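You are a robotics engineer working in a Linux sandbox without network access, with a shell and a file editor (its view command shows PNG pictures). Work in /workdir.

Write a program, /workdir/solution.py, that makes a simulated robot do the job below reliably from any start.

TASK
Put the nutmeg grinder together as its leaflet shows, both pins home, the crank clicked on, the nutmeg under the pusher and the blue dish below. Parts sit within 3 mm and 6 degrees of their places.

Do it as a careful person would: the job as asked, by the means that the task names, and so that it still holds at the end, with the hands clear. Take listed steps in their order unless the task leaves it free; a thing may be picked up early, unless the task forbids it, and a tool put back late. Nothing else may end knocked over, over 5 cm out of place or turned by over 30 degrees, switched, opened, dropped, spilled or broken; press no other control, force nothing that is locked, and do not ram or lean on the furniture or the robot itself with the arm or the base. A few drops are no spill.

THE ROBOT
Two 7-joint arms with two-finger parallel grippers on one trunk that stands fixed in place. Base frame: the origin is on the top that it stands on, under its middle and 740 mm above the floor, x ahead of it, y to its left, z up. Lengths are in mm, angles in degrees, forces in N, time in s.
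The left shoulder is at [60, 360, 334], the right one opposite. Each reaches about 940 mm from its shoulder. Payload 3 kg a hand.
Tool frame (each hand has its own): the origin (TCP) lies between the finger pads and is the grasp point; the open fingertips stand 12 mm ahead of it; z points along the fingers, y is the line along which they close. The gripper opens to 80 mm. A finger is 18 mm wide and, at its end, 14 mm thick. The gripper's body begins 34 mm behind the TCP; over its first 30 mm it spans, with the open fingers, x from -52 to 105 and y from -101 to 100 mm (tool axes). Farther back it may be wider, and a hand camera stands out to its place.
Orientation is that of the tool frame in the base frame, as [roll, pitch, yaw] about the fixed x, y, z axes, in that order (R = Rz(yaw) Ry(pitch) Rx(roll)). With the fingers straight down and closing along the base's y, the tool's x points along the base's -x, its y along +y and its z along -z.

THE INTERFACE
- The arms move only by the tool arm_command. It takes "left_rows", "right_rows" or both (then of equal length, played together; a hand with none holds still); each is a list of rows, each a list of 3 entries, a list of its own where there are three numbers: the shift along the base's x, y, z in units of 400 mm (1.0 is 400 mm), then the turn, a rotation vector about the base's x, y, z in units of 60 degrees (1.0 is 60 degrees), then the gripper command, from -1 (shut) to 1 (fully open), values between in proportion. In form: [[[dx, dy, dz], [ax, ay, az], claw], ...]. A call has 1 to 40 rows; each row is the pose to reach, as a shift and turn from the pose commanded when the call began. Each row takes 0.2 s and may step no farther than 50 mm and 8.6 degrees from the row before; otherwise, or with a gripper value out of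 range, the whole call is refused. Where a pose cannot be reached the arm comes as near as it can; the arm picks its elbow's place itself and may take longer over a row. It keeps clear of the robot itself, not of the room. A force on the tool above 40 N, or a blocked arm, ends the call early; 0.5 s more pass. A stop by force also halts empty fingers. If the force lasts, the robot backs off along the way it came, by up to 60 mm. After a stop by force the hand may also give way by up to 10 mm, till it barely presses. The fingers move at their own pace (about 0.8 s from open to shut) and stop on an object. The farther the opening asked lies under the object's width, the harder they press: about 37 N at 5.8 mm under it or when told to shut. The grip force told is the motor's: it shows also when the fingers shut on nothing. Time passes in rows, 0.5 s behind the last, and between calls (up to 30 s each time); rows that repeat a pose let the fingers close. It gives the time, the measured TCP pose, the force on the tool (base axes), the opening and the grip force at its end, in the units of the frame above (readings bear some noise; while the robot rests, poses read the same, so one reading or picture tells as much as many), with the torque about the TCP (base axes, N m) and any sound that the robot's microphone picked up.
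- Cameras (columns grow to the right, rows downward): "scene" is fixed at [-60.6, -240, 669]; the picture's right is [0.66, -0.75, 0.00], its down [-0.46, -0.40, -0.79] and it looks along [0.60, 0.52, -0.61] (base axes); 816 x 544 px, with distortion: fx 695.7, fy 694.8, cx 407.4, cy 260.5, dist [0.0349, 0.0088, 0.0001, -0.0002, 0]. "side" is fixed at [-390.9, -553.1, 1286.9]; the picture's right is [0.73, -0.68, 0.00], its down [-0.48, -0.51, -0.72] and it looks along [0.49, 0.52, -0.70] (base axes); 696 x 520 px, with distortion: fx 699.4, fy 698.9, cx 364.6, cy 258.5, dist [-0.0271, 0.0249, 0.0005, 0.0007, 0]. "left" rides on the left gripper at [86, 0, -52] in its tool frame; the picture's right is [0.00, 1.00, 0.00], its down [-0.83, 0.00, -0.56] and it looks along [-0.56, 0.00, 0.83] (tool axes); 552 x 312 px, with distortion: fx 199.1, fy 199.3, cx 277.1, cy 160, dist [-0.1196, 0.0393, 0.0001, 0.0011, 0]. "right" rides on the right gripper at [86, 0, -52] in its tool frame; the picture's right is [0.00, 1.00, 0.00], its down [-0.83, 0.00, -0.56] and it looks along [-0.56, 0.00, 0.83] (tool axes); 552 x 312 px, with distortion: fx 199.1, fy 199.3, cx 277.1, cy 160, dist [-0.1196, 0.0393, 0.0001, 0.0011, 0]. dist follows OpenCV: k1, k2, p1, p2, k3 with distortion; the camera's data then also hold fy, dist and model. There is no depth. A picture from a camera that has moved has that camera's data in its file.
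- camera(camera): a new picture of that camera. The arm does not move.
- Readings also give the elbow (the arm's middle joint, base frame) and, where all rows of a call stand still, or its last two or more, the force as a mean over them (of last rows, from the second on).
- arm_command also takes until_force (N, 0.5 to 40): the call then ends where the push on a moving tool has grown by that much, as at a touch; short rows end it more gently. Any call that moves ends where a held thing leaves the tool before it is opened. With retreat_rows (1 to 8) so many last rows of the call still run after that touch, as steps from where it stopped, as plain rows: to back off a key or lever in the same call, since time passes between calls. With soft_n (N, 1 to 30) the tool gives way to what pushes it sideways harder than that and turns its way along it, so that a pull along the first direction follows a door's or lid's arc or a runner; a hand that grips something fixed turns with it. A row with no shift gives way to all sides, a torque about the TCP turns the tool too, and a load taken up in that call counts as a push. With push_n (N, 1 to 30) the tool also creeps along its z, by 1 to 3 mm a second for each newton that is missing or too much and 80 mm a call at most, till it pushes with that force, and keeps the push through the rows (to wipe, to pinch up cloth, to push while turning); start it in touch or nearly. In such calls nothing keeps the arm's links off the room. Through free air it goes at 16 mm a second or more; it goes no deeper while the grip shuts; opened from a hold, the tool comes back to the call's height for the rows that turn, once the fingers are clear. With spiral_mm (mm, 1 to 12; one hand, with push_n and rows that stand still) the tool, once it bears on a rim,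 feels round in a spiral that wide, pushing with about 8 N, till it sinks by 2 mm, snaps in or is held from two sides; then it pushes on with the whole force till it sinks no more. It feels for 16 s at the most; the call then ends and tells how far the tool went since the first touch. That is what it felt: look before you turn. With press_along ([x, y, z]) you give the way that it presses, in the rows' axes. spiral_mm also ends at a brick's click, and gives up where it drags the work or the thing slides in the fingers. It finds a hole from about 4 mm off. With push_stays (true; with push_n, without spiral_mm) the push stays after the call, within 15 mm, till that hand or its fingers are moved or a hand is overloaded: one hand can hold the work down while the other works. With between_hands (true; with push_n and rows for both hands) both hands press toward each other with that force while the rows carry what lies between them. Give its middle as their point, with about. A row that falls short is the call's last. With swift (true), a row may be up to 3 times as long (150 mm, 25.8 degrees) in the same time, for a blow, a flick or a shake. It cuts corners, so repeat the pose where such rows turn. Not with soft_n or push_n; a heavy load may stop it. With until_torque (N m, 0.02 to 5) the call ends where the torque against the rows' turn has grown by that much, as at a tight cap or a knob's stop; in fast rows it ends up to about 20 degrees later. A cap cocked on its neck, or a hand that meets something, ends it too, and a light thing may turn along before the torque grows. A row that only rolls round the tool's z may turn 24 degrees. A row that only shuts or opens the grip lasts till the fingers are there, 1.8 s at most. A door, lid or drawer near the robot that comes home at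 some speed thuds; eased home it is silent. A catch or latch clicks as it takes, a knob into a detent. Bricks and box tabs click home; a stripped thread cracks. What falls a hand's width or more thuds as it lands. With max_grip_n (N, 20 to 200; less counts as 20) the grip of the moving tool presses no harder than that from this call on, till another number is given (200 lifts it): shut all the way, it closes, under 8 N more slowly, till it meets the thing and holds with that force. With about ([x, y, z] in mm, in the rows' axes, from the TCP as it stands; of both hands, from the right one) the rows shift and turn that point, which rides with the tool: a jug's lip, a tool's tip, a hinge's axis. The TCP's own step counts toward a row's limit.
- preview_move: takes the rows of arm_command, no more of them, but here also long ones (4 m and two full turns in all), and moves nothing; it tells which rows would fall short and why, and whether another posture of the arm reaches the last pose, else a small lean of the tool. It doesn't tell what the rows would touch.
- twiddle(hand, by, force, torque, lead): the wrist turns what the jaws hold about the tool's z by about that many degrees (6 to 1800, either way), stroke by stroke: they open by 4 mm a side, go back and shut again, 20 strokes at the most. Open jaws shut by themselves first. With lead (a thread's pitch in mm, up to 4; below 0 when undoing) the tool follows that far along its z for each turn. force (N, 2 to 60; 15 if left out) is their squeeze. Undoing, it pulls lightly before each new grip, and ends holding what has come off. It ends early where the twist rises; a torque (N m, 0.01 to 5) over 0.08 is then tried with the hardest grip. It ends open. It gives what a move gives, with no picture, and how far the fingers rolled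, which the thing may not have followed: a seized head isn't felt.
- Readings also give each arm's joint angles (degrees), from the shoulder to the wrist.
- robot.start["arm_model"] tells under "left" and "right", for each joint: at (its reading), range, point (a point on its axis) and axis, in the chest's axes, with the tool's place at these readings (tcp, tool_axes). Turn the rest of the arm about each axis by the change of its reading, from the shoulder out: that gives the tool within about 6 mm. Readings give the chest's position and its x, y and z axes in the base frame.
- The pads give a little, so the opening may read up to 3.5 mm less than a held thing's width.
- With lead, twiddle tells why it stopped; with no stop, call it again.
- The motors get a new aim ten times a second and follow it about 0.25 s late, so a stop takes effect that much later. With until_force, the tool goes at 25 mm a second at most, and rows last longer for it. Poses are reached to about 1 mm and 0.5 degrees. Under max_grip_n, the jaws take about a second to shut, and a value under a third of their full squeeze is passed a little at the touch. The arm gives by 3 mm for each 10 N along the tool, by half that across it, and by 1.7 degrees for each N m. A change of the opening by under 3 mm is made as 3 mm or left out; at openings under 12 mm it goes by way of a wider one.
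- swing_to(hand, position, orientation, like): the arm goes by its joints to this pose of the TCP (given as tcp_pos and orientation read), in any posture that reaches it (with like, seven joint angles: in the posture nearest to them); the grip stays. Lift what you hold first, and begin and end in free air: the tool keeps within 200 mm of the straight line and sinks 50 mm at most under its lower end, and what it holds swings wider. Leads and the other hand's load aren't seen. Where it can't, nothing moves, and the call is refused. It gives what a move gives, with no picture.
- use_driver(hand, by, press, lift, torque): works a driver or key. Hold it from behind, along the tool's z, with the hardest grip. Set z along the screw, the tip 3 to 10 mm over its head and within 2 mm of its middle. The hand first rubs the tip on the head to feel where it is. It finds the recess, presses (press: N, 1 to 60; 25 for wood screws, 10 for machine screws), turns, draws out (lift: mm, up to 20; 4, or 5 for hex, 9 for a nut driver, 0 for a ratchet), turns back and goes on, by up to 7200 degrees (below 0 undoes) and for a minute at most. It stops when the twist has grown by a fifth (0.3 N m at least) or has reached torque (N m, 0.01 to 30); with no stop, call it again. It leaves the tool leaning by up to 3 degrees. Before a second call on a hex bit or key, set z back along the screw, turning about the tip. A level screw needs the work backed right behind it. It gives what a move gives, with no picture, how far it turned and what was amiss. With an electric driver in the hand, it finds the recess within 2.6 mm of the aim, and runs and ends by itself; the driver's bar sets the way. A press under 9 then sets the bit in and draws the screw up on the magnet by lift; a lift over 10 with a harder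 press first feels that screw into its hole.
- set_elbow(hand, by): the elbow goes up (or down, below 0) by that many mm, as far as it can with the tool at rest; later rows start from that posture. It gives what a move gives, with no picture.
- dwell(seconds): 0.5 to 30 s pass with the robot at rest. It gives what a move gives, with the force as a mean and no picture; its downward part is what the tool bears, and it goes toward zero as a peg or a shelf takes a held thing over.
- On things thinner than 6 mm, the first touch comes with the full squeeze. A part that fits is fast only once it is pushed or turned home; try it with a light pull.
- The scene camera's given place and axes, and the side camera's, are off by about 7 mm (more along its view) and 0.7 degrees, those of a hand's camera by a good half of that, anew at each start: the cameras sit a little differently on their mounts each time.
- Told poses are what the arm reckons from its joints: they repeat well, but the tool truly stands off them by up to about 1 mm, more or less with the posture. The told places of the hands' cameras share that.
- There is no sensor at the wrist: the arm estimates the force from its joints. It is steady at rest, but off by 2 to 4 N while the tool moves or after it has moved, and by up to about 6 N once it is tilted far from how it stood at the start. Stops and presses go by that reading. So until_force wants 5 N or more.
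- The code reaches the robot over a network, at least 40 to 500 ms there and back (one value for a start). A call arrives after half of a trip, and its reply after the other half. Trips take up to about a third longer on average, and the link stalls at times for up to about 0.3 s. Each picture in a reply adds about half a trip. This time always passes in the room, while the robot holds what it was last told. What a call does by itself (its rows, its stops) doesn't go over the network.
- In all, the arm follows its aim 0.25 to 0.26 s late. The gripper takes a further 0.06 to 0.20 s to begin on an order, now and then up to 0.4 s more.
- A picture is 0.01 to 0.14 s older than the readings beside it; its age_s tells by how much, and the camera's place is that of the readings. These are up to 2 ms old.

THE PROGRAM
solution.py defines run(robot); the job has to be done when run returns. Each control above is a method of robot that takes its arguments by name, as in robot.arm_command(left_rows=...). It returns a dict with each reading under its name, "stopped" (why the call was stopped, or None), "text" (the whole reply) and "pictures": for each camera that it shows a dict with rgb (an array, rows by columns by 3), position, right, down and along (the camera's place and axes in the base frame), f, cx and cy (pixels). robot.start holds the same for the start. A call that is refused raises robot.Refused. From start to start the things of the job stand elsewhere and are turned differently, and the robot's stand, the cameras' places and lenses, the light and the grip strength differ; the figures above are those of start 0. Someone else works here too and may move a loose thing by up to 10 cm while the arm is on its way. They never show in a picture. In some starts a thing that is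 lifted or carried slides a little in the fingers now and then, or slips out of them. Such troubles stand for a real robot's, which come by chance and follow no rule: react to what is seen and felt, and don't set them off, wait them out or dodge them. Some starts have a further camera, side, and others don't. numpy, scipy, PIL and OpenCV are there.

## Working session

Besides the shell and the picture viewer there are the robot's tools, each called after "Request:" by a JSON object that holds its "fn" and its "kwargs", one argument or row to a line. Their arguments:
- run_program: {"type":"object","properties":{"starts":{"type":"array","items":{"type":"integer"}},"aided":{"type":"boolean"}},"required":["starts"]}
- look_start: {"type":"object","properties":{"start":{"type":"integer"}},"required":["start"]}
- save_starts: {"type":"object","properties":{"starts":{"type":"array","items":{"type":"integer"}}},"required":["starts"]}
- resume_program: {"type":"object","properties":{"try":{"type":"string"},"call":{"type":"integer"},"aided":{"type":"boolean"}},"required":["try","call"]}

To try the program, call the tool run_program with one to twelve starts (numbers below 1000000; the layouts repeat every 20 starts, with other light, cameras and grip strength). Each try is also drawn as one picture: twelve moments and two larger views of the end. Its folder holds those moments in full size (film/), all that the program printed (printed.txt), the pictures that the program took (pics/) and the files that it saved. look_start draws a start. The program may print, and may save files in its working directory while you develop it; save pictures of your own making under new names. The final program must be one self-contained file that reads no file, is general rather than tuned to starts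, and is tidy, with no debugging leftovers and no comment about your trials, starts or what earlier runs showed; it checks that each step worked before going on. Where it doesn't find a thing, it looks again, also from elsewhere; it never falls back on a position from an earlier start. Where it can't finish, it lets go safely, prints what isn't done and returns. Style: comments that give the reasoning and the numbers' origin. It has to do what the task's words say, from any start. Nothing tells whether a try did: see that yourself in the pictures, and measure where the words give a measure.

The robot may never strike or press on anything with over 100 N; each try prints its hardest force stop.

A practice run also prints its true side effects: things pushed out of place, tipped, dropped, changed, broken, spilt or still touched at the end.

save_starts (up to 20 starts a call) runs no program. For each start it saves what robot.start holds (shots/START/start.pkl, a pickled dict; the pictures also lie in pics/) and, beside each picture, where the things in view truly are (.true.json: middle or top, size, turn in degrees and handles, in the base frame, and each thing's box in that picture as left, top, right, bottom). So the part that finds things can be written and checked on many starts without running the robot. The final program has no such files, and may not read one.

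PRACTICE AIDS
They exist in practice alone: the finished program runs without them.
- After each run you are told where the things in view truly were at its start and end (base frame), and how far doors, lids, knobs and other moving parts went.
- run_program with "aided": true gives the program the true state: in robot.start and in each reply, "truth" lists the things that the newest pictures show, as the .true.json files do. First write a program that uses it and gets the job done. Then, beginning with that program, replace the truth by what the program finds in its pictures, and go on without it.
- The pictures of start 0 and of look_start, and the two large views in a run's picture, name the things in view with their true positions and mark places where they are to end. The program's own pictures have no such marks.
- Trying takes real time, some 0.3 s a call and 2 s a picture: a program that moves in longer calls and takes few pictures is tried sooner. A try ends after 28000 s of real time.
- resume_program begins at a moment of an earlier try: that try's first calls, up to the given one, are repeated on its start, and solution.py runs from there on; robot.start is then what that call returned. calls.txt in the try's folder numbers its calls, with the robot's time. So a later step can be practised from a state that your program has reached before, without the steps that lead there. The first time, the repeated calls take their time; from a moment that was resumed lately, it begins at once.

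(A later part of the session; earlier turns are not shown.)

Request:
{"fn": "run_program", "kwargs": {
  "starts": [41,42,43,44,45,46,47,48,49,50,51,52]
}}

```text
start 41: the program ran to its end; ended at 1069 s after 658 calls; force stops 0; side effects: none; picture: runs/062_start41/film.png
truly, at the start (base frame, mm): iron grinder base middle [433.0, 438.0, 20.0], turned -90.0 degrees; square column middle [195.0, 451.0, 40.0], turned -121.0 degrees; lock pin middle [418.0, 267.0, 19.0], turned 0.0 degrees; grinder housing middle [280.0, 418.0, 47.0], turned -80.0 degrees; lock pin middle [468.0, 267.0, 19.0], turned 0.0 degrees; grating drum middle [543.0, 282.0, 39.0], turned -160.0 degrees; feed chute middle [583.0, 497.0, 21.0], turned 6.0 degrees; round nutmeg middle [337.0, 228.0, 11.0], turned -141.0 degrees; wooden pusher middle [563.0, 383.0, 30.0], turned 100.0 degrees; blue catch dish middle [640.0, 418.0, 12.0], turned -56.0 degrees; red grinder crank middle [272.0, 296.0, 14.0], turned -89.0 degrees; grinder leaflet middle [396.0, 647.0, 133.0], turned -2.0 degrees; drum rest middle [483.0, 282.0, 11.0], turned 0.0 degrees
truly, at the end (base frame, mm): iron grinder base middle [433.0, 441.0, 20.0], turned -1.0 degrees; square column middle [399.0, 441.0, 56.0], turned 179.0 degrees; lock pin middle [399.0, 432.0, 29.0], turned -1.0 degrees; grinder housing middle [397.0, 441.0, 119.0], turned -1.0 degrees; lock pin middle [399.0, 431.0, 83.0], turned -1.0 degrees; grating drum middle [397.0, 441.0, 124.0], turned 89.0 degrees; feed chute middle [399.0, 441.0, 175.0], turned -1.0 degrees; round nutmeg middle [400.0, 444.0, 157.0], turned 98.0 degrees; wooden pusher middle [400.0, 440.0, 197.0], turned 89.0 degrees; blue catch dish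 middle [467.0, 440.0, 23.0], turned -27.0 degrees; red grinder crank middle [346.0, 443.0, 96.0], turned -82.0 degrees

start 42: the program ran to its end; ended at 1077 s after 677 calls; force stops 0; side effects: none; picture: runs/062_start42/film.png
truly, at the start (base frame, mm): iron grinder base middle [365.0, 346.0, 20.0], turned 139.0 degrees; square column middle [198.0, 375.0, 40.0], turned -179.0 degrees; lock pin middle [412.0, 158.0, 19.0], turned 2.0 degrees; grinder housing middle [173.0, 231.0, 47.0], turned -96.0 degrees; lock pin middle [462.0, 159.0, 19.0], turned 2.0 degrees; grating drum middle [537.0, 176.0, 39.0], turned -158.0 degrees; feed chute middle [638.0, 117.0, 21.0], turned -89.0 degrees; round nutmeg middle [170.0, 134.0, 11.0], turned 114.0 degrees; wooden pusher middle [689.0, 405.0, 30.0], turned -67.0 degrees; blue catch dish middle [618.0, 364.0, 12.0], turned -168.0 degrees; red grinder crank middle [263.0, 152.0, 14.0], turned -89.0 degrees; grinder leaflet middle [451.0, 561.0, 133.0], turned 0.0 degrees; drum rest middle [477.0, 174.0, 11.0], turned 2.0 degrees
truly, at the end (base frame, mm): iron grinder base middle [387.0, 357.0, 20.0], turned 0.0 degrees; square column middle [353.0, 357.0, 56.0], turned 179.0 degrees; lock pin middle [353.0, 348.0, 83.0], turned -1.0 degrees; grinder housing middle [351.0, 357.0, 119.0], turned -1.0 degrees; lock pin middle [353.0, 347.0, 29.0], turned -1.0 degrees; grating drum middle [350.0, 357.0, 124.0], turned 90.0 degrees; feed chute middle [353.0, 356.0, 175.0], turned 179.0 degrees; round nutmeg middle [354.0, 360.0, 157.0], turned 114.0 degrees; wooden pusher middle [354.0, 356.0, 198.0], turned 179.0 degrees; blue catch dish middle [421.0, 357.0, 23.0], turned -167.0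 degrees; red grinder crank middle [299.0, 358.0, 96.0], turned -87.0 degrees
making room: the base slipped out of the fingers

start 43: the program ran to its end; ended at 1062 s after 611 calls; force stops 0; side effects: none; picture: runs/062_start43/film.png
truly, at the start (base frame, mm): iron grinder base middle [379.0, 453.0, 20.0], turned 88.0 degrees; square column middle [250.0, 443.0, 40.0], turned 125.0 degrees; lock pin middle [397.0, 257.0, 19.0], turned 3.0 degrees; grinder housing middle [174.0, 522.0, 47.0], turned -99.0 degrees; lock pin middle [447.0, 259.0, 19.0], turned 3.0 degrees; grating drum middle [522.0, 277.0, 39.0], turned -157.0 degrees; feed chute middle [666.0, 389.0, 21.0], turned 123.0 degrees; round nutmeg middle [635.0, 249.0, 11.0], turned 8.0 degrees; wooden pusher middle [617.0, 483.0, 30.0], turned -121.0 degrees; blue catch dish middle [513.0, 400.0, 12.0], turned -55.0 degrees; red grinder crank middle [265.0, 323.0, 14.0], turned -111.0 degrees; grinder leaflet middle [473.0, 671.0, 133.0], turned 4.0 degrees; drum rest middle [462.0, 274.0, 11.0], turned 3.0 degrees
truly, at the end (base frame, mm): iron grinder base middle [399.0, 493.0, 20.0], turned 4.0 degrees; square column middle [365.0, 490.0, 56.0], turned 4.0 degrees; lock pin middle [366.0, 481.0, 29.0], turned 3.0 degrees; grinder housing middle [364.0, 489.0, 119.0], turned 4.0 degrees; lock pin middle [366.0, 480.0, 83.0], turned 3.0 degrees; grating drum middle [363.0, 489.0, 124.0], turned 94.0 degrees; feed chute middle [366.0, 490.0, 175.0], turned -176.0 degrees; round nutmeg middle [367.0, 494.0, 157.0], turned -77.0 degrees; wooden pusher middle [365.0, 489.0, 197.0], turned -176.0 degrees; blue catch dish middle [432.0, 494.0, 23.0], turned -81.0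 degrees; red grinder crank middle [312.0, 487.0, 96.0], turned -78.0 degrees

start 44: the program ran to its end; ended at 901 s after 601 calls; force stops 0; side effects: none; picture: runs/062_start44/film.png
truly, at the start (base frame, mm): iron grinder base middle [396.0, 313.0, 20.0], turned -4.0 degrees; square column middle [265.0, 282.0, 40.0], turned 33.0 degrees; lock pin middle [427.0, 154.0, 19.0], turned 1.0 degrees; grinder housing middle [192.0, 266.0, 47.0], turned -170.0 degrees; lock pin middle [477.0, 155.0, 19.0], turned 1.0 degrees; grating drum middle [552.0, 170.0, 39.0], turned -159.0 degrees; feed chute middle [526.0, 295.0, 21.0], turned 55.0 degrees; round nutmeg middle [238.0, 149.0, 11.0], turned 119.0 degrees; wooden pusher middle [598.0, 317.0, 30.0], turned -32.0 degrees; blue catch dish middle [682.0, 348.0, 12.0], turned 124.0 degrees; red grinder crank middle [294.0, 184.0, 14.0], turned -87.0 degrees; drum rest middle [492.0, 169.0, 11.0], turned 1.0 degrees; grinder leaflet middle [445.0, 554.0, 133.0], turned 0.0 degrees
truly, at the end (base frame, mm): iron grinder base middle [396.0, 313.0, 20.0], turned -4.0 degrees; square column middle [362.0, 315.0, 56.0], turned -4.0 degrees; lock pin middle [362.0, 306.0, 29.0], turned -4.0 degrees; grinder housing middle [361.0, 315.0, 119.0], turned -4.0 degrees; lock pin middle [362.0, 306.0, 83.0], turned -2.0 degrees; grating drum middle [360.0, 315.0, 124.0], turned 87.0 degrees; feed chute middle [363.0, 315.0, 175.0], turned -4.0 degrees; round nutmeg middle [364.0, 319.0, 157.0], turned 119.0 degrees; wooden pusher middle [362.0, 314.0, 197.0], turned -94.0 degrees; blue catch dish middle [430.0, 312.0, 23.0], turned 150.0 degrees; red grinder crank middle [309.0, 317.0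, 97.0], turned 63.0 degrees

start 45: the program ran to its end; ended at 1115 s after 639 calls; force stops 0; side effects: none; picture: runs/062_start45/film.png
truly, at the start (base frame, mm): iron grinder base middle [465.0, 355.0, 20.0], turned 2.0 degrees; square column middle [209.0, 343.0, 40.0], turned 177.0 degrees; lock pin middle [382.0, 156.0, 19.0], turned -2.0 degrees; grinder housing middle [313.0, 404.0, 47.0], turned -64.0 degrees; lock pin middle [432.0, 155.0, 19.0], turned -2.0 degrees; grating drum middle [507.0, 167.0, 39.0], turned -161.0 degrees; feed chute middle [325.0, 322.0, 21.0], turned 75.0 degrees; round nutmeg middle [532.0, 270.0, 11.0], turned 108.0 degrees; wooden pusher middle [588.0, 416.0, 30.0], turned -3.0 degrees; blue catch dish middle [625.0, 311.0, 12.0], turned -129.0 degrees; red grinder crank middle [246.0, 227.0, 14.0], turned -91.0 degrees; drum rest middle [447.0, 169.0, 11.0], turned -2.0 degrees; grinder leaflet middle [398.0, 576.0, 133.0], turned 2.0 degrees
truly, at the end (base frame, mm): iron grinder base middle [465.0, 355.0, 20.0], turned 2.0 degrees; square column middle [431.0, 353.0, 56.0], turned 3.0 degrees; lock pin middle [432.0, 344.0, 29.0], turned 2.0 degrees; grinder housing middle [429.0, 352.0, 119.0], turned 2.0 degrees; lock pin middle [432.0, 343.0, 83.0], turned 2.0 degrees; grating drum middle [429.0, 352.0, 124.0], turned 93.0 degrees; feed chute middle [432.0, 353.0, 175.0], turned -88.0 degrees; round nutmeg middle [430.0, 356.0, 157.0], turned 80.0 degrees; wooden pusher middle [433.0, 352.0, 197.0], turned 2.0 degrees; blue catch dish middle [498.0, 357.0, 23.0], turned 144.0 degrees; red grinder crank middle [377.0, 350.0, 96.0], turned -62.0 degrees
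dish: not where it was: dish

start 46: the program ran to its end; ended at 1002 s after 665 calls; force stops 0; side effects: none; picture: runs/062_start46/film.png
truly, at the start (base frame, mm): iron grinder base middle [380.0, 332.0, 20.0], turned 173.0 degrees; square column middle [199.0, 280.0, 40.0], turned -41.0 degrees; lock pin middle [432.0, 162.0, 19.0], turned -3.0 degrees; grinder housing middle [234.0, 376.0, 47.0], turned 165.0 degrees; lock pin middle [482.0, 159.0, 19.0], turned -3.0 degrees; grating drum middle [558.0, 170.0, 39.0], turned -162.0 degrees; feed chute middle [401.0, 428.0, 21.0], turned 2.0 degrees; round nutmeg middle [215.0, 134.0, 11.0], turned -159.0 degrees; wooden pusher middle [546.0, 439.0, 30.0], turned 162.0 degrees; blue catch dish middle [577.0, 363.0, 12.0], turned -173.0 degrees; red grinder crank middle [323.0, 151.0, 14.0], turned -101.0 degrees; grinder leaflet middle [468.0, 574.0, 133.0], turned -2.0 degrees; drum rest middle [498.0, 173.0, 11.0], turned -3.0 degrees
truly, at the end (base frame, mm): iron grinder base middle [422.0, 331.0, 20.0], turned -2.0 degrees; square column middle [388.0, 332.0, 56.0], turned -2.0 degrees; lock pin middle [388.0, 323.0, 29.0], turned -2.0 degrees; grinder housing middle [386.0, 332.0, 119.0], turned -3.0 degrees; lock pin middle [388.0, 323.0, 83.0], turned -3.0 degrees; grating drum middle [386.0, 332.0, 124.0], turned 88.0 degrees; feed chute middle [389.0, 332.0, 175.0], turned -93.0 degrees; round nutmeg middle [390.0, 335.0, 157.0], turned -163.0 degrees; wooden pusher middle [389.0, 331.0, 197.0], turned 87.0 degrees; blue catch dish middle [455.0, 330.0, 23.0], turned 155.0 degrees; red grinder crank middle [335.0, 334.0, 97.0], turned -11.0 degrees

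start 47: the program ran to its end; ended at 906 s after 629 calls; force stops 0; side effects: none; picture: runs/062_start47/film.png
truly, at the start (base frame, mm): iron grinder base middle [425.0, 376.0, 20.0], turned -10.0 degrees; square column middle [271.0, 382.0, 40.0], turned 24.0 degrees; lock pin middle [385.0, 147.0, 19.0], turned -1.0 degrees; grinder housing middle [219.0, 306.0, 47.0], turned -47.0 degrees; lock pin middle [435.0, 146.0, 19.0], turned -1.0 degrees; grating drum middle [510.0, 159.0, 39.0], turned -161.0 degrees; feed chute middle [405.0, 264.0, 21.0], turned 175.0 degrees; round nutmeg middle [330.0, 278.0, 11.0], turned -146.0 degrees; wooden pusher middle [545.0, 280.0, 30.0], turned -38.0 degrees; blue catch dish middle [656.0, 344.0, 12.0], turned 180.0 degrees; red grinder crank middle [243.0, 161.0, 14.0], turned -86.0 degrees; grinder leaflet middle [433.0, 570.0, 133.0], turned 0.0 degrees; drum rest middle [450.0, 160.0, 11.0], turned -1.0 degrees
truly, at the end (base frame, mm): iron grinder base middle [425.0, 376.0, 20.0], turned -10.0 degrees; square column middle [391.0, 382.0, 56.0], turned -10.0 degrees; lock pin middle [390.0, 373.0, 29.0], turned -11.0 degrees; grinder housing middle [389.0, 382.0, 119.0], turned -9.0 degrees; lock pin middle [390.0, 372.0, 83.0], turned -8.0 degrees; grating drum middle [389.0, 382.0, 124.0], turned 81.0 degrees; feed chute middle [392.0, 382.0, 175.0], turned 81.0 degrees; round nutmeg middle [391.0, 386.0, 157.0], turned -128.0 degrees; wooden pusher middle [392.0, 381.0, 197.0], turned -9.0 degrees; blue catch dish middle [457.0, 370.0, 23.0], turned 20.0 degrees; red grinder crank middle [338.0, 390.0, 97.0], turned -59.0 degrees

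start 48: the program ran to its end; ended at 1178 s after 675 calls; force stops 0; side effects: none; picture: runs/062_start48/film.png
truly, at the start (base frame, mm): iron grinder base middle [445.0, 473.0, 20.0], turned -7.0 degrees; square column middle [187.0, 469.0, 40.0], turned -9.0 degrees; lock pin middle [431.0, 242.0, 19.0], turned 1.0 degrees; grinder housing middle [282.0, 468.0, 47.0], turned 119.0 degrees; lock pin middle [481.0, 243.0, 19.0], turned 1.0 degrees; grating drum middle [556.0, 258.0, 39.0], turned -159.0 degrees; feed chute middle [578.0, 431.0, 21.0], turned -79.0 degrees; round nutmeg middle [339.0, 247.0, 11.0], turned 112.0 degrees; wooden pusher middle [600.0, 515.0, 30.0], turned -53.0 degrees; blue catch dish middle [705.0, 342.0, 12.0], turned -61.0 degrees; red grinder crank middle [231.0, 331.0, 14.0], turned -57.0 degrees; grinder leaflet middle [426.0, 673.0, 133.0], turned -3.0 degrees; drum rest middle [496.0, 257.0, 11.0], turned 1.0 degrees
truly, at the end (base frame, mm): iron grinder base middle [444.0, 434.0, 20.0], turned -3.0 degrees; square column middle [410.0, 436.0, 56.0], turned -3.0 degrees; lock pin middle [410.0, 426.0, 29.0], turned -3.0 degrees; grinder housing middle [409.0, 435.0, 119.0], turned -3.0 degrees; lock pin middle [410.0, 426.0, 83.0], turned -1.0 degrees; grating drum middle [409.0, 435.0, 124.0], turned 87.0 degrees; feed chute middle [411.0, 435.0, 175.0], turned -92.0 degrees; round nutmeg middle [412.0, 439.0, 157.0], turned 47.0 degrees; wooden pusher middle [411.0, 435.0, 197.0], turned 88.0 degrees; blue catch dish middle [478.0, 433.0, 24.0], turned 146.0 degrees; red grinder crank middle [357.0, 437.0, 96.0], turned 79.0 degrees
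making room: not where it was: housing

start 49: the program ran to its end; ended at 1217 s after 683 calls; force stops 0; side effects: none; picture: runs/062_start49/film.png
truly, at the start (base frame, mm): iron grinder base middle [433.0, 300.0, 20.0], turned -170.0 degrees; square column middle [279.0, 239.0, 40.0], turned 159.0 degrees; lock pin middle [389.0, 113.0, 19.0], turned -3.0 degrees; grinder housing middle [191.0, 270.0, 47.0], turned -152.0 degrees; lock pin middle [439.0, 110.0, 19.0], turned -3.0 degrees; grating drum middle [514.0, 119.0, 39.0], turned -163.0 degrees; feed chute middle [642.0, 295.0, 21.0], turned 62.0 degrees; round nutmeg middle [666.0, 127.0, 11.0], turned 178.0 degrees; wooden pusher middle [566.0, 296.0, 30.0], turned -175.0 degrees; blue catch dish middle [672.0, 387.0, 12.0], turned -100.0 degrees; red grinder crank middle [241.0, 89.0, 14.0], turned -86.0 degrees; grinder leaflet middle [399.0, 512.0, 133.0], turned 5.0 degrees; drum rest middle [455.0, 123.0, 11.0], turned -3.0 degrees
truly, at the end (base frame, mm): iron grinder base middle [431.0, 300.0, 20.0], turned 5.0 degrees; square column middle [398.0, 297.0, 56.0], turned -176.0 degrees; lock pin middle [398.0, 288.0, 83.0], turned 2.0 degrees; grinder housing middle [395.0, 297.0, 119.0], turned 3.0 degrees; lock pin middle [398.0, 288.0, 29.0], turned 5.0 degrees; grating drum middle [395.0, 297.0, 124.0], turned 92.0 degrees; feed chute middle [398.0, 297.0, 175.0], turned 93.0 degrees; round nutmeg middle [397.0, 293.0, 157.0], turned -177.0 degrees; wooden pusher middle [398.0, 298.0, 197.0], turned 93.0 degrees; blue catch dish middle [464.0, 302.0, 23.0], turned -85.0 degrees; red grinder crank middle [343.0, 294.0, 97.0], turned 73.0 degrees
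dish: not where it was: dish

start 50: the program ran to its end; ended at 891 s after 621 calls; force stops 0; side effects: none; picture: runs/062_start50/film.png
truly, at the start (base frame, mm): iron grinder base middle [446.0, 387.0, 20.0], turned -10.0 degrees; square column middle [312.0, 348.0, 40.0], turned -148.0 degrees; lock pin middle [412.0, 190.0, 19.0], turned 5.0 degrees; grinder housing middle [166.0, 239.0, 47.0], turned 161.0 degrees; lock pin middle [462.0, 195.0, 19.0], turned 5.0 degrees; grating drum middle [535.0, 216.0, 39.0], turned -155.0 degrees; feed chute middle [661.0, 178.0, 21.0], turned 41.0 degrees; round nutmeg middle [613.0, 416.0, 11.0], turned 113.0 degrees; wooden pusher middle [600.0, 321.0, 30.0], turned 149.0 degrees; blue catch dish middle [699.0, 388.0, 12.0], turned -42.0 degrees; red grinder crank middle [294.0, 205.0, 14.0], turned -73.0 degrees; grinder leaflet middle [438.0, 566.0, 133.0], turned 0.0 degrees; drum rest middle [476.0, 210.0, 11.0], turned 5.0 degrees
truly, at the end (base frame, mm): iron grinder base middle [446.0, 387.0, 20.0], turned -10.0 degrees; square column middle [412.0, 393.0, 56.0], turned 170.0 degrees; lock pin middle [410.0, 385.0, 29.0], turned -11.0 degrees; grinder housing middle [410.0, 393.0, 119.0], turned -11.0 degrees; lock pin middle [411.0, 384.0, 83.0], turned -9.0 degrees; grating drum middle [410.0, 393.0, 124.0], turned 80.0 degrees; feed chute middle [412.0, 393.0, 175.0], turned 169.0 degrees; round nutmeg middle [414.0, 396.0, 157.0], turned -74.0 degrees; wooden pusher middle [412.0, 392.0, 197.0], turned 79.0 degrees; blue catch dish middle [479.0, 381.0, 23.0], turned -143.0 degrees; red grinder crank middle [360.0, 403.0, 96.0], turned -60.0 degrees

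start 51: the program ran to its end; ended at 1143 s after 773 calls; force stops 0; side effects: none; picture: runs/062_start51/film.png
truly, at the start (base frame, mm): iron grinder base middle [369.0, 245.0, 20.0], turned -25.0 degrees; square column middle [190.0, 165.0, 40.0], turned 31.0 degrees; lock pin middle [418.0, 67.0, 19.0], turned 0.0 degrees; grinder housing middle [216.0, 292.0, 47.0], turned 39.0 degrees; lock pin middle [468.0, 67.0, 19.0], turned 0.0 degrees; grating drum middle [543.0, 82.0, 39.0], turned -160.0 degrees; feed chute middle [583.0, 311.0, 21.0], turned 24.0 degrees; round nutmeg middle [668.0, 122.0, 11.0], turned -106.0 degrees; wooden pusher middle [583.0, 235.0, 30.0], turned 119.0 degrees; blue catch dish middle [656.0, 56.0, 12.0], turned -177.0 degrees; red grinder crank middle [260.0, 83.0, 14.0], turned -82.0 degrees; grinder leaflet middle [460.0, 464.0, 133.0], turned 2.0 degrees; drum rest middle [483.0, 82.0, 11.0], turned 0.0 degrees
truly, at the end (base frame, mm): iron grinder base middle [369.0, 245.0, 20.0], turned -25.0 degrees; square column middle [338.0, 259.0, 56.0], turned 155.0 degrees; lock pin middle [335.0, 250.0, 83.0], turned -23.0 degrees; grinder housing middle [337.0, 259.0, 119.0], turned -24.0 degrees; lock pin middle [334.0, 250.0, 29.0], turned -26.0 degrees; grating drum middle [336.0, 260.0, 124.0], turned 67.0 degrees; feed chute middle [339.0, 259.0, 175.0], turned -114.0 degrees; round nutmeg middle [340.0, 262.0, 157.0], turned -132.0 degrees; wooden pusher middle [339.0, 258.0, 197.0], turned 66.0 degrees; blue catch dish middle [398.0, 231.0, 23.0], turned -141.0 degrees; red grinder crank middle [289.0, 280.0, 96.0], turned 11.0 degrees
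pin2: the pin2 does not go in
crank: the crank has slid in the fingers

start 52: the program ran to its end; ended at 933 s after 586 calls; force stops 0; side effects: none; picture: runs/062_start52/film.png
truly, at the start (base frame, mm): iron grinder base middle [445.0, 381.0, 20.0], turned -1.0 degrees; square column middle [573.0, 344.0, 40.0], turned 108.0 degrees; lock pin middle [418.0, 217.0, 19.0], turned 0.0 degrees; grinder housing middle [217.0, 466.0, 47.0], turned 111.0 degrees; lock pin middle [468.0, 217.0, 19.0], turned 0.0 degrees; grating drum middle [543.0, 232.0, 39.0], turned -160.0 degrees; feed chute middle [591.0, 408.0, 21.0], turned 160.0 degrees; round nutmeg middle [579.0, 146.0, 11.0], turned 105.0 degrees; wooden pusher middle [680.0, 349.0, 30.0], turned 17.0 degrees; blue catch dish middle [673.0, 196.0, 12.0], turned 54.0 degrees; red grinder crank middle [267.0, 264.0, 14.0], turned -125.0 degrees; grinder leaflet middle [410.0, 627.0, 133.0], turned -1.0 degrees; drum rest middle [483.0, 232.0, 11.0], turned 0.0 degrees
truly, at the end (base frame, mm): iron grinder base middle [445.0, 381.0, 20.0], turned -1.0 degrees; square column middle [412.0, 381.0, 56.0], turned -2.0 degrees; lock pin middle [412.0, 372.0, 29.0], turned 0.0 degrees; grinder housing middle [410.0, 381.0, 119.0], turned -1.0 degrees; lock pin middle [412.0, 372.0, 83.0], turned -1.0 degrees; grating drum middle [410.0, 381.0, 124.0], turned 89.0 degrees; feed chute middle [412.0, 381.0, 175.0], turned 88.0 degrees; round nutmeg middle [414.0, 384.0, 157.0], turned 106.0 degrees; wooden pusher middle [413.0, 380.0, 197.0], turned -2.0 degrees; blue catch dish middle [478.0, 379.0, 23.0], turned 82.0 degrees; red grinder crank middle [358.0, 381.0, 97.0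], turned 74.0 degrees
```

View /workdir/runs/062_start51/film.png

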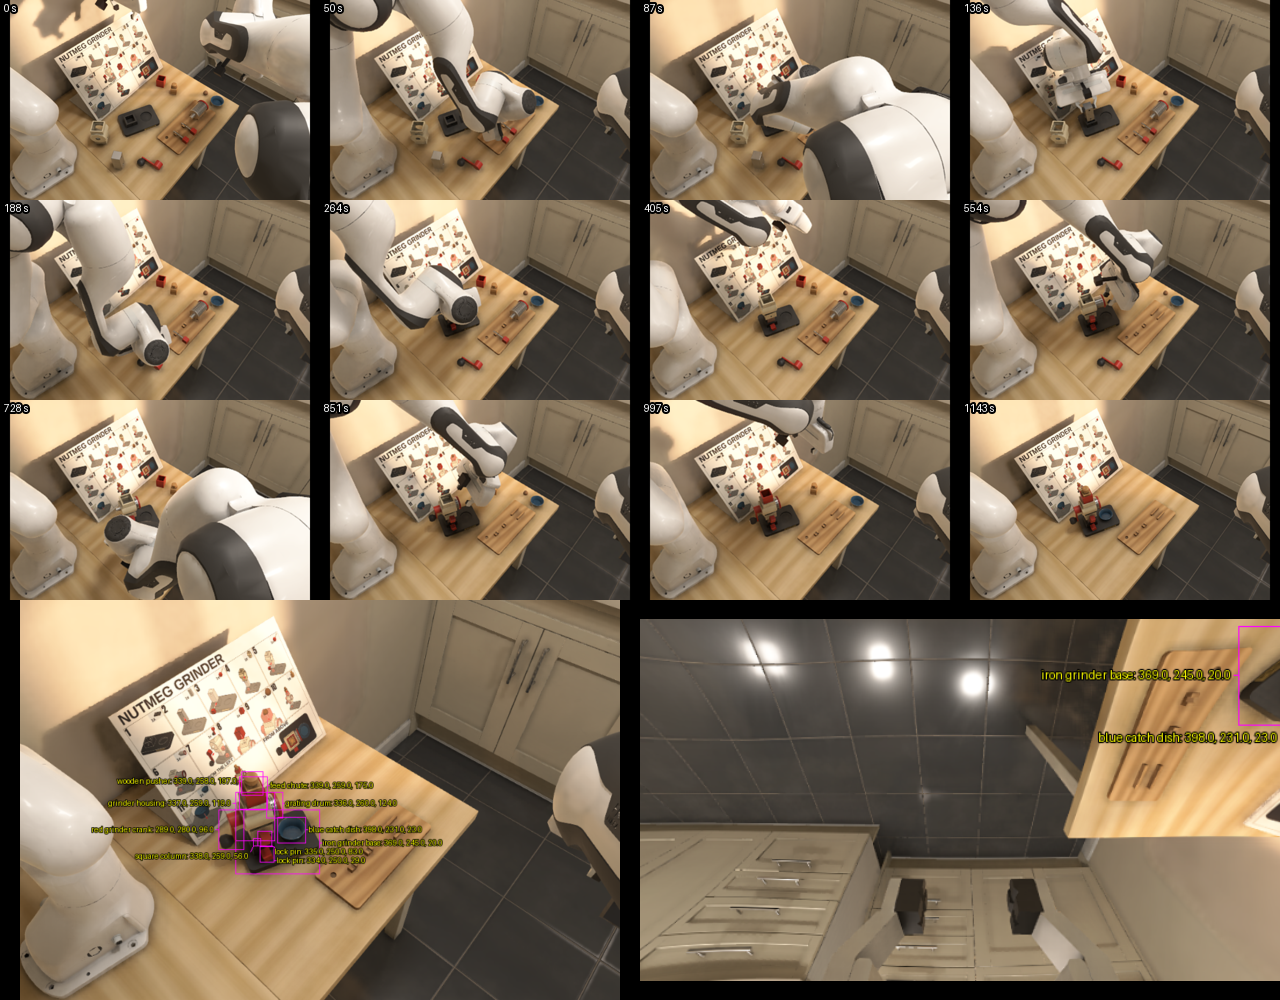

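```bash
cd /workdir && ls runs/062_start51 && cat src/a_geom.py src/b_parts.py src/c_kin.py
```

```text
calls.txt
dbg.txt
film
film.png
log.pkl
pics
printed.txt
solution.py
states.pkl
"""Assembles the nutmeg grinder as its leaflet shows."""
from collections import namedtuple
from contextlib import suppress
from functools import lru_cache
from itertools import islice

import cv2
import numpy as np
from numpy.linalg import inv
from scipy.spatial.transform import Rotation

# ---------------------------------------------------------------------------
# Poses: 4x4 matrices, in mm and degrees
# ---------------------------------------------------------------------------


def unit(v):
    v = np.asarray(v, float)
    return v / (np.linalg.norm(v, axis=-1, keepdims=True) + 1e-12)


def pose(p=(0, 0, 0), R=None):
    T = np.eye(4)
    T[:3, 3] = p
    if R is not None:
        T[:3, :3] = R
    return T


def twist(v):
    """The pose of a shift (first three numbers) and a rotation vector (last three)."""
    return pose(v[:3], Rotation.from_rotvec(np.array(v[3:], float), degrees=True).as_matrix())


def untwist(T):
    return np.r_[T[:3, 3], Rotation.from_matrix(T[:3, :3]).as_rotvec(degrees=True)]


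def turn(axis, angle):
    """Turns about the x, y or z axis (0, 1, 2); an array of angles gives a stack of poses."""
    a = np.radians(angle)
    T = np.zeros(np.shape(a) + (4, 4)) + np.eye(4)
    i, j = (axis + 1) % 3, (axis + 2) % 3
    T[..., i, i] = T[..., j, j] = np.cos(a)
    T[..., j, i], T[..., i, j] = np.sin(a), -np.sin(a)
    return T


def RX(a):
    return turn(0, a)


def RY(a):
    return turn(1, a)


def RZ(a):
    return turn(2, a)


def TR(x, y, z):
    return pose((x, y, z))


def apply(T, P):
    return np.asarray(P) @ T[:3, :3].T + T[:3, 3]


def shifted(T, v):
    return pose(v) @ T


def yaw_of(T):
    return np.degrees(np.arctan2(T[1, 0], T[0, 0]))


def angle_about(axis, u, v):
    """The angle (radians) from u to v about an axis that is square to both."""
    return np.arctan2((np.cross(u, v) * axis).sum(-1), (u * v).sum(-1))


def wrap(a, period=360):
    return (a + period / 2) % period - period / 2


def gap(A, B):
    """How far apart two poses are, in mm and in degrees."""
    d = untwist(inv(A) @ B)
    return np.linalg.norm(d[:3]), np.linalg.norm(d[3:])


def line(A, B, step=20.0, angle=5.0):
    """Poses on the straight way from A (left out) to B."""
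    mm, deg = gap(A, B)
    n = max(1, int(np.ceil(max(mm / step, deg / angle))))
    spin = untwist(inv(A) @ B) * [0, 0, 0, 1, 1, 1]
    return [shifted(A @ twist(spin * k / n), (B[:3, 3] - A[:3, 3]) * k / n) for k in range(1, n + 1)]


EYE4 = np.eye(4)
UP = np.array([0, 0, 1.0])
DOWN = RY(180)      # the tool with its fingers down, closing along y, the camera on the -x side


# ---------------------------------------------------------------------------
# The parts. Sizes were measured in close-up pictures; they are those of the edges as a camera sees
# them, which bevels draw in by some tenths of a mm.
# ---------------------------------------------------------------------------


class Shape:
    """A thing's surface (what it hides), its edges (what is seen of it) and its bulk (what may be hit)."""

    def __init__(self):
        self.tri = np.zeros((0, 3, 3))
        self.edges = np.zeros((0, 13))      # point, direction, the two faces' normals, whether it is sharp
        self.solids = []                    # pose, half sizes, whether it is round about its z

    def loft(self, rings, T=EYE4):
        """Joins rings of points by faces. The rings run up the outside and down the inside."""
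        G = np.array([apply(T, ring) for ring in rings])
        H = np.roll(G, -1, 1)
        N = unit(np.cross(H[1:] - G[:-1], G[1:] - H[:-1]))
        tri = np.concatenate([np.stack([G[:-1], H[:-1], H[1:]], 2), np.stack([G[:-1], H[1:], G[1:]], 2)])
        tri = tri.reshape(-1, 3, 3)
        area = np.linalg.norm(np.cross(tri[:, 1] - tri[:, 0], tri[:, 2] - tri[:, 0]), axis=1)
        self.tri = np.vstack([self.tri, tri[area > 1e-6]])
        for i in range(len(G) - 1):
            for j in range(G.shape[1]):
                self.edge(G[i, j], G[i + 1, j], N[i, j], N[i, j - 1])
                if i:
                    self.edge(G[i, j], H[i, j], N[i - 1, j], N[i, j])
        return self

    def edge(self, a, b, n1, n2, sharp=False):
        length = np.linalg.norm(b - a)
        if length > 0.3:
            n = max(1, int(round(length / 2.5)))
            points = a + (np.arange(n)[:, None] + 0.5) / n * (b - a)
            rest = np.r_[(b - a) / length, n1, n2, sharp or n1 @ n2 < 0.8]
            self.edges = np.vstack([self.edges, np.c_[points, np.tile(rest, (n, 1))]])

    def turned(self, profile, T=EYE4, sides=32):
        a = np.arange(sides) * 2 * np.pi / sides
        return self.loft([np.c_[r * np.cos(a), r * np.sin(a), z + 0 * a] for r, z in profile], T)

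    def square(self, profile, T=EYE4):
        return self.loft([[[r, r, z], [-r, r, z], [-r, -r, z], [r, -r, z]] for r, z in profile], T)

    def block(self, low, high, T=EYE4):
        middle, half = (np.array(high) + low) / 2, (np.array(high) - low) / 2
        return self.square([(0, -1), (1, -1), (1, 1), (0, 1)], T @ pose(middle, np.diag(half)))

    def plate(self, x, y, z, corner):
        a = np.radians(np.arange(24) % 6 * 18 + np.arange(24) // 6 * 90)
        mid = np.radians(45 + np.arange(24) // 6 * 90)
        rim = np.c_[np.sign(np.cos(mid)) * (x - corner) + corner * np.cos(a),
                    np.sign(np.sin(mid)) * (y - corner) + corner * np.sin(a)]
        return self.loft([np.c_[rim * k, h + 0 * a] for k, h in ((0, 0), (1, 0), (1, z), (0, z))])

    def ball(self, r, T):
        return self.turned([(r * np.sin(a), -r * np.cos(a)) for a in np.linspace(0, np.pi, 11)], T, 20)

    def hole(self, r, T):
        """The rim of a hole in a flat face."""
        sides = max(12, int(r * 2.4))
        a = np.arange(sides + 1) * 2 * np.pi / sides
        P = apply(T, np.c_[np.cos(a), np.sin(a), 0 * a] * r / np.cos(np.pi / sides))
        for i in range(sides):
            self.edge(P[i], P[i + 1], T[:3, 2], T[:3, 2], True)
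        return self

    def cross_holes(self, x, half, z):
        return self.hole(3.35, TR(x, half, z) @ RX(-90)).hole(3.35, TR(x, -half, z) @ RX(90))

    def bulk(self, half, T, is_round=False):
        self.solids.append((T, np.array(half, float), is_round))
        return self


SOCKET_X, RECESS_X = -34.0, 32.0        # along the base, from its middle
AXLE_Z = 52.8                           # the drum's axis over the housing's foot


def make_shapes():
    """Standing parts have their origin under their middle; pin, drum and crank have their axis along z."""
    s = {name: Shape() for name in ("base", "column", "housing", "pin", "drum", "crank", "chute", "nutmeg",
                                    "pusher", "dish", "rest", "leaflet")}
    (s["base"].plate(74.8, 51.7, 15.4, 10)
     .square([(21.85, 14), (21.85, 38.4), (15.6, 38.4), (15.6, 14)], TR(SOCKET_X, 0, 0))
     .cross_holes(SOCKET_X, 21.85, 28.8).hole(23.6, TR(RECESS_X, 0, 15.5))
     .bulk((75, 52, 8), TR(0, 0, 8)).bulk((22, 22, 12), TR(SOCKET_X, 0, 27)))
    (s["column"].square([(0, 0), (13.7, 0), (14.9, 1.3), (14.9, 78.5), (13.7, 79.8), (0, 79.8)])
     .cross_holes(0, 14.9, 13).cross_holes(0, 14.9, 67).bulk((15, 15, 40), TR(0, 0, 40)))
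    axle = TR(0, 0, AXLE_Z) @ RY(90)
    (s["housing"].square([(0, 0), (21.9, 0), (21.9, 26), (0, 26)]).cross_holes(0, 21.9, 10.5)
     .square([(22.6, 68), (22.6, 92.4), (18.6, 92.4), (18.6, 81), (0, 81)])
     .turned([(0, -28.8), (28.1, -28.8), (28.1, 24.8), (23.5, 24.8), (23.5, -25), (0, -25)], axle, 48)
     .hole(8.2, axle @ TR(0, 0, -28.8) @ RY(180))
     .bulk((22.6, 22.6, 46.5), TR(0, 0, 46.5)).bulk((28.2, 28.2, 27), axle @ TR(0, 0, -2), True))
    # The pin's origin lies in its head's inner face.
    (s["pin"].square([(0, -22), (7.4, -22), (9, -20.4), (9, -1.6), (7.4, 0), (0, 0)])
     .turned([(3, 0), (3, 45.5), (1.3, 49), (0, 49)], sides=16)
     .bulk((9, 9, 11), TR(0, 0, -11)).bulk((3, 3, 24.5), TR(0, 0, 24.5), True))
    # The drum's origin lies in its rim's outer face.
    (s["drum"].turned([(0, 60), (20.1, 60), (20.1, 0), (25.25, 0), (25.25, 5.7), (22.7, 5.7), (22.7, 64.4),
                       (0, 64.4)], sides=48).turned([(7.5, 64.4), (7.5, 86.2), (6.2, 87.7), (0, 87.7)], sides=20)
     .bulk((25.4, 25.4, 3), TR(0, 0, 3), True).bulk((23, 23, 32.5), TR(0, 0, 32.5), True)
     .bulk((7.5, 7.5, 12), TR(0, 0, 76), True))
    # The crank's origin lies in its hub's closed end; its arm runs along x.
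    (s["crank"].turned([(0, 0), (14, 0), (14, 22), (8.1, 22), (8.1, 5), (0, 5)])
     .block((10, -7.6, 0), (62.8, 7.6, 4.6)).ball(13.8, TR(55.5, 0, -14))
     .bulk((14, 14, 11), TR(0, 0, 11), True).bulk((27, 8, 2.5), TR(36, 0, 2.5))
     .bulk((14, 14, 13), TR(56, 0, -13), True))
    (s["chute"].square([(14.5, 0), (17.9, 0), (17.9, 41.3), (14.5, 41.3), (14.5, 0)])
     .bulk((18, 18, 21), TR(0, 0, 21)))
    s["nutmeg"].ball(10.9, TR(0, 0, 11)).bulk((11, 11, 11), TR(0, 0, 11), True)
    (s["pusher"].square([(0, 0), (13.75, 0), (13.75, 36.3), (0, 36.3)])
     .turned([(7.7, 36), (7.7, 41), (11.45, 44.2), (11.45, 55.7), (7, 59.9), (0, 59.9)], sides=24)
     .bulk((14, 14, 19), TR(0, 0, 19)).bulk((12, 12, 12), TR(0, 0, 48), True))
    (s["dish"].turned([(0, 0), (20.7, 0), (28.1, 23.4), (26.1, 23.4), (18.7, 2), (0, 2)], sides=48)
     .bulk((28, 28, 12), TR(0, 0, 12), True))
    # The rest is a board with a hole to hang it by, two forks for the pins and two rails for the drum.
    (s["rest"].plate(124.8, 54.8, 9.6, 10).hole(6, TR(-100, 28, 9.7)).bulk((125, 55, 10), EYE4)
     .bulk((35, 6, 10.5), TR(-40, 5, 10.5)).bulk((25, 18, 10.5), TR(68, 0, 10.5)))
    # The leaflet's origin lies under the middle of its foot edge. It leans back by 30 degrees, and the wall
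    # stands behind its prop.
    (s["leaflet"].block((-210, 0, 0), (210, 2, 300), TR(0, 0, 5) @ RX(-30))
     .bulk((212, 60, 158), RX(-30) @ TR(0, 57, 153)).bulk((900, 100, 450), TR(0, 295, 450)))
    s["pin1"] = s["pin2"] = s["pin"]
    return s


SHAPES = make_shapes()
SQUARE, ROUND = range(0, 360, 90), range(0, 360, 30)
# Turns that leave a part as it was.
ALIKE = {
    "column": [RZ(a) @ end for a in (0, 180) for end in (EYE4, TR(0, 0, 80) @ RX(180))],
    "chute": [RZ(a) @ end for a in SQUARE for end in (EYE4, TR(0, 0, 41.7) @ RX(180))],
    "pin": [RZ(a) for a in SQUARE], "pusher": [RZ(a) for a in SQUARE],
    "drum": [RZ(a) for a in ROUND], "nutmeg": [RZ(a) for a in ROUND], "dish": [RZ(a) for a in ROUND],
}


def kind(name):
    return name.rstrip("12")


def alike_poses(name, T):
    return T @ np.array(ALIKE.get(kind(name), [EYE4]))


def finger_shape(width):
    """What the fingers may hide in their hand's picture, in the tool frame, drawn a little too large."""
    shape = Shape()
    for side in (1, -1):
        shape.loft([[[x, side * (width / 2 + y), z] for x, y in ((h, b), (-h, b), (-h, a), (h, a))][::side]
                    for h, a, b, z in ((0, 12, 12, -45), (14, 1, 30, -45), (11.5, -1, 17, -10), (11, -1, 15, 14),
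                                       (0, 7, 7, 14))])
    return shape


# ---------------------------------------------------------------------------
# Arm kinematics
# ---------------------------------------------------------------------------

# Link lengths as robot.start["arm_model"] gives them: shoulder to elbow, the elbow's offset, elbow to
# wrist, the wrist's offset, and from there to the TCP.
UPPER, CRANKED, FORE, WRIST, TOOL = 316.0, 82.5, 384.0, 88.0, 207.0
JOINT_ROOM = 2.0        # degrees that every planned pose keeps from the joints' ends
LINK_A, LINK_B = np.hypot(UPPER, CRANKED), np.hypot(FORE, CRANKED)


class Chain:
    """One arm's joints. Poses are planned with joint 3 at zero, which is the posture with the elbow on top."""

    def __init__(self, start, hand):
        model = start["arm_model"][hand]
        self.shoulder = np.array(start["chest position"]) + model["point"][0]
        self.limits = np.array(model["range"], float)
        # The two arms are mirror images: their rolling joints count the opposite way.
        self.sign = float(np.sign(model["axis"][0][2]))

    def frames(self, q):
        """Frames of elbow, wrist (before and after its bend) and tool for a stack of joint readings."""
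        q = np.asarray(q, float)
        s = self.sign
        elbow = (pose(self.shoulder) @ RZ(s * q[..., 0]) @ RY(q[..., 1]) @ RZ(s * q[..., 2])
                 @ TR(CRANKED, 0, UPPER))
        fore = elbow @ RY(q[..., 3]) @ TR(-CRANKED, 0, FORE) @ RZ(s * q[..., 4])
        wrist = fore @ RY(q[..., 5])
        tool = wrist @ TR(-WRIST, 0, TOOL) @ RZ(s * q[..., 6])
        return elbow, fore, wrist, tool

    def solve(self, T, swivel=0):
        """Joint readings for a stack of tool poses, and the degrees left to the nearest joint's end. `swivel`
        turns the elbow aside, about the line from shoulder to wrist.

        Joint 7 is swept: each value fixes the wrist point, and so the forearm. Where the wrist's
        bending axis stands square to that forearm, the chain closes."""
        T = np.asarray(T, float).reshape(-1, 4, 4)
        sweep = np.linspace(*self.limits[6], 42)
        miss = self._close(T[:, None], sweep[None], swivel)[1]
        i, j = np.nonzero(miss[:, :-1] * miss[:, 1:] <= 0)
        q7 = sweep[j] + (sweep[1] - sweep[0]) * miss[i, j] / (miss[i, j] - miss[i, j + 1] + 1e-12)
        q = self._close(T[i], q7, swivel)[0]
        # The elbow is straight at 27 degrees (its two offsets), which ends the reach before its limit does.
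        room = np.minimum(np.minimum(q - self.limits[:, 0], self.limits[:, 1] - q).min(1), q[:, 3] - 35)
        if not swivel:      # by rows alone, the arm would not roll its forearm over and bend its wrist backward
            room = np.minimum.reduce([room, 125 - np.abs(q[:, 4]), q[:, 5] - 5])
        room = np.nan_to_num(room, nan=-99.0)
        rank = np.minimum(room - JOINT_ROOM * bool(swivel), 0) * 100 - np.abs(q[:, 4])
        best, left = np.zeros((len(T), 7)), np.full(len(T), -99.0)
        order = np.argsort(np.nan_to_num(rank, nan=-1e9))
        best[i[order]], left[i[order]] = q[order], room[order]
        return best, left

    def _close(self, T, q7, swivel):
        a = np.radians(self.sign * q7)[..., None]
        z = T[..., :3, 2] + 0 * a
        x = T[..., :3, 0] * np.cos(a) - T[..., :3, 1] * np.sin(a)
        y = T[..., :3, 1] * np.cos(a) + T[..., :3, 0] * np.sin(a)
        w = T[..., :3, 3] - TOOL * z + WRIST * x - self.shoulder
        d = np.linalg.norm(w, axis=-1)
        with np.errstate(invalid="ignore"):
            lift = np.arccos((d * d + LINK_A ** 2 - LINK_B ** 2) / (2 * d * LINK_A))
            bend = np.arccos((d * d - LINK_A ** 2 - LINK_B ** 2) / (2 * LINK_A * LINK_B))
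        q1, q3 = np.arctan2(w[..., 1], w[..., 0]), 0 * d
        q2 = np.arccos(w[..., 2] / d) - lift - np.arctan2(CRANKED, UPPER)
        q4 = bend + np.arctan2(CRANKED, UPPER) + np.arctan2(CRANKED, FORE)
        upper, fore = (np.stack([np.sin(b) * np.cos(q1), np.sin(b) * np.sin(q1), np.cos(b)], -1) for b in (q2, q2 + q4))
        side = np.stack([-np.sin(q1), np.cos(q1), 0 * q1], -1)
        if swivel:
            axis, b = unit(w), np.radians(swivel)
            upper, fore, side = (v + np.cross(axis, v * np.sin(b) + np.cross(axis, v) * (1 - np.cos(b))) for v in (upper, fore, side))
            # The upper arm may count as leaning forward or back; the way that needs less of joint 1 is taken.
            ahead = np.where(upper[..., :1] < 0, -1, 1)
            level = unit(np.cross(UP, upper)) * ahead
            q1, q2 = np.arctan2(-level[..., 0], level[..., 1]), ahead[..., 0] * np.arccos(upper[..., 2])
            q3 = angle_about(upper, level, side)
        s = self.sign
        q = np.degrees(np.stack([s * q1, q2, s * q3, q4, s * angle_about(fore, side, y), angle_about(y, fore, z), 0 * d], -1))
        q[..., 6] = q7
        return q, (fore * y).sum(-1)
```

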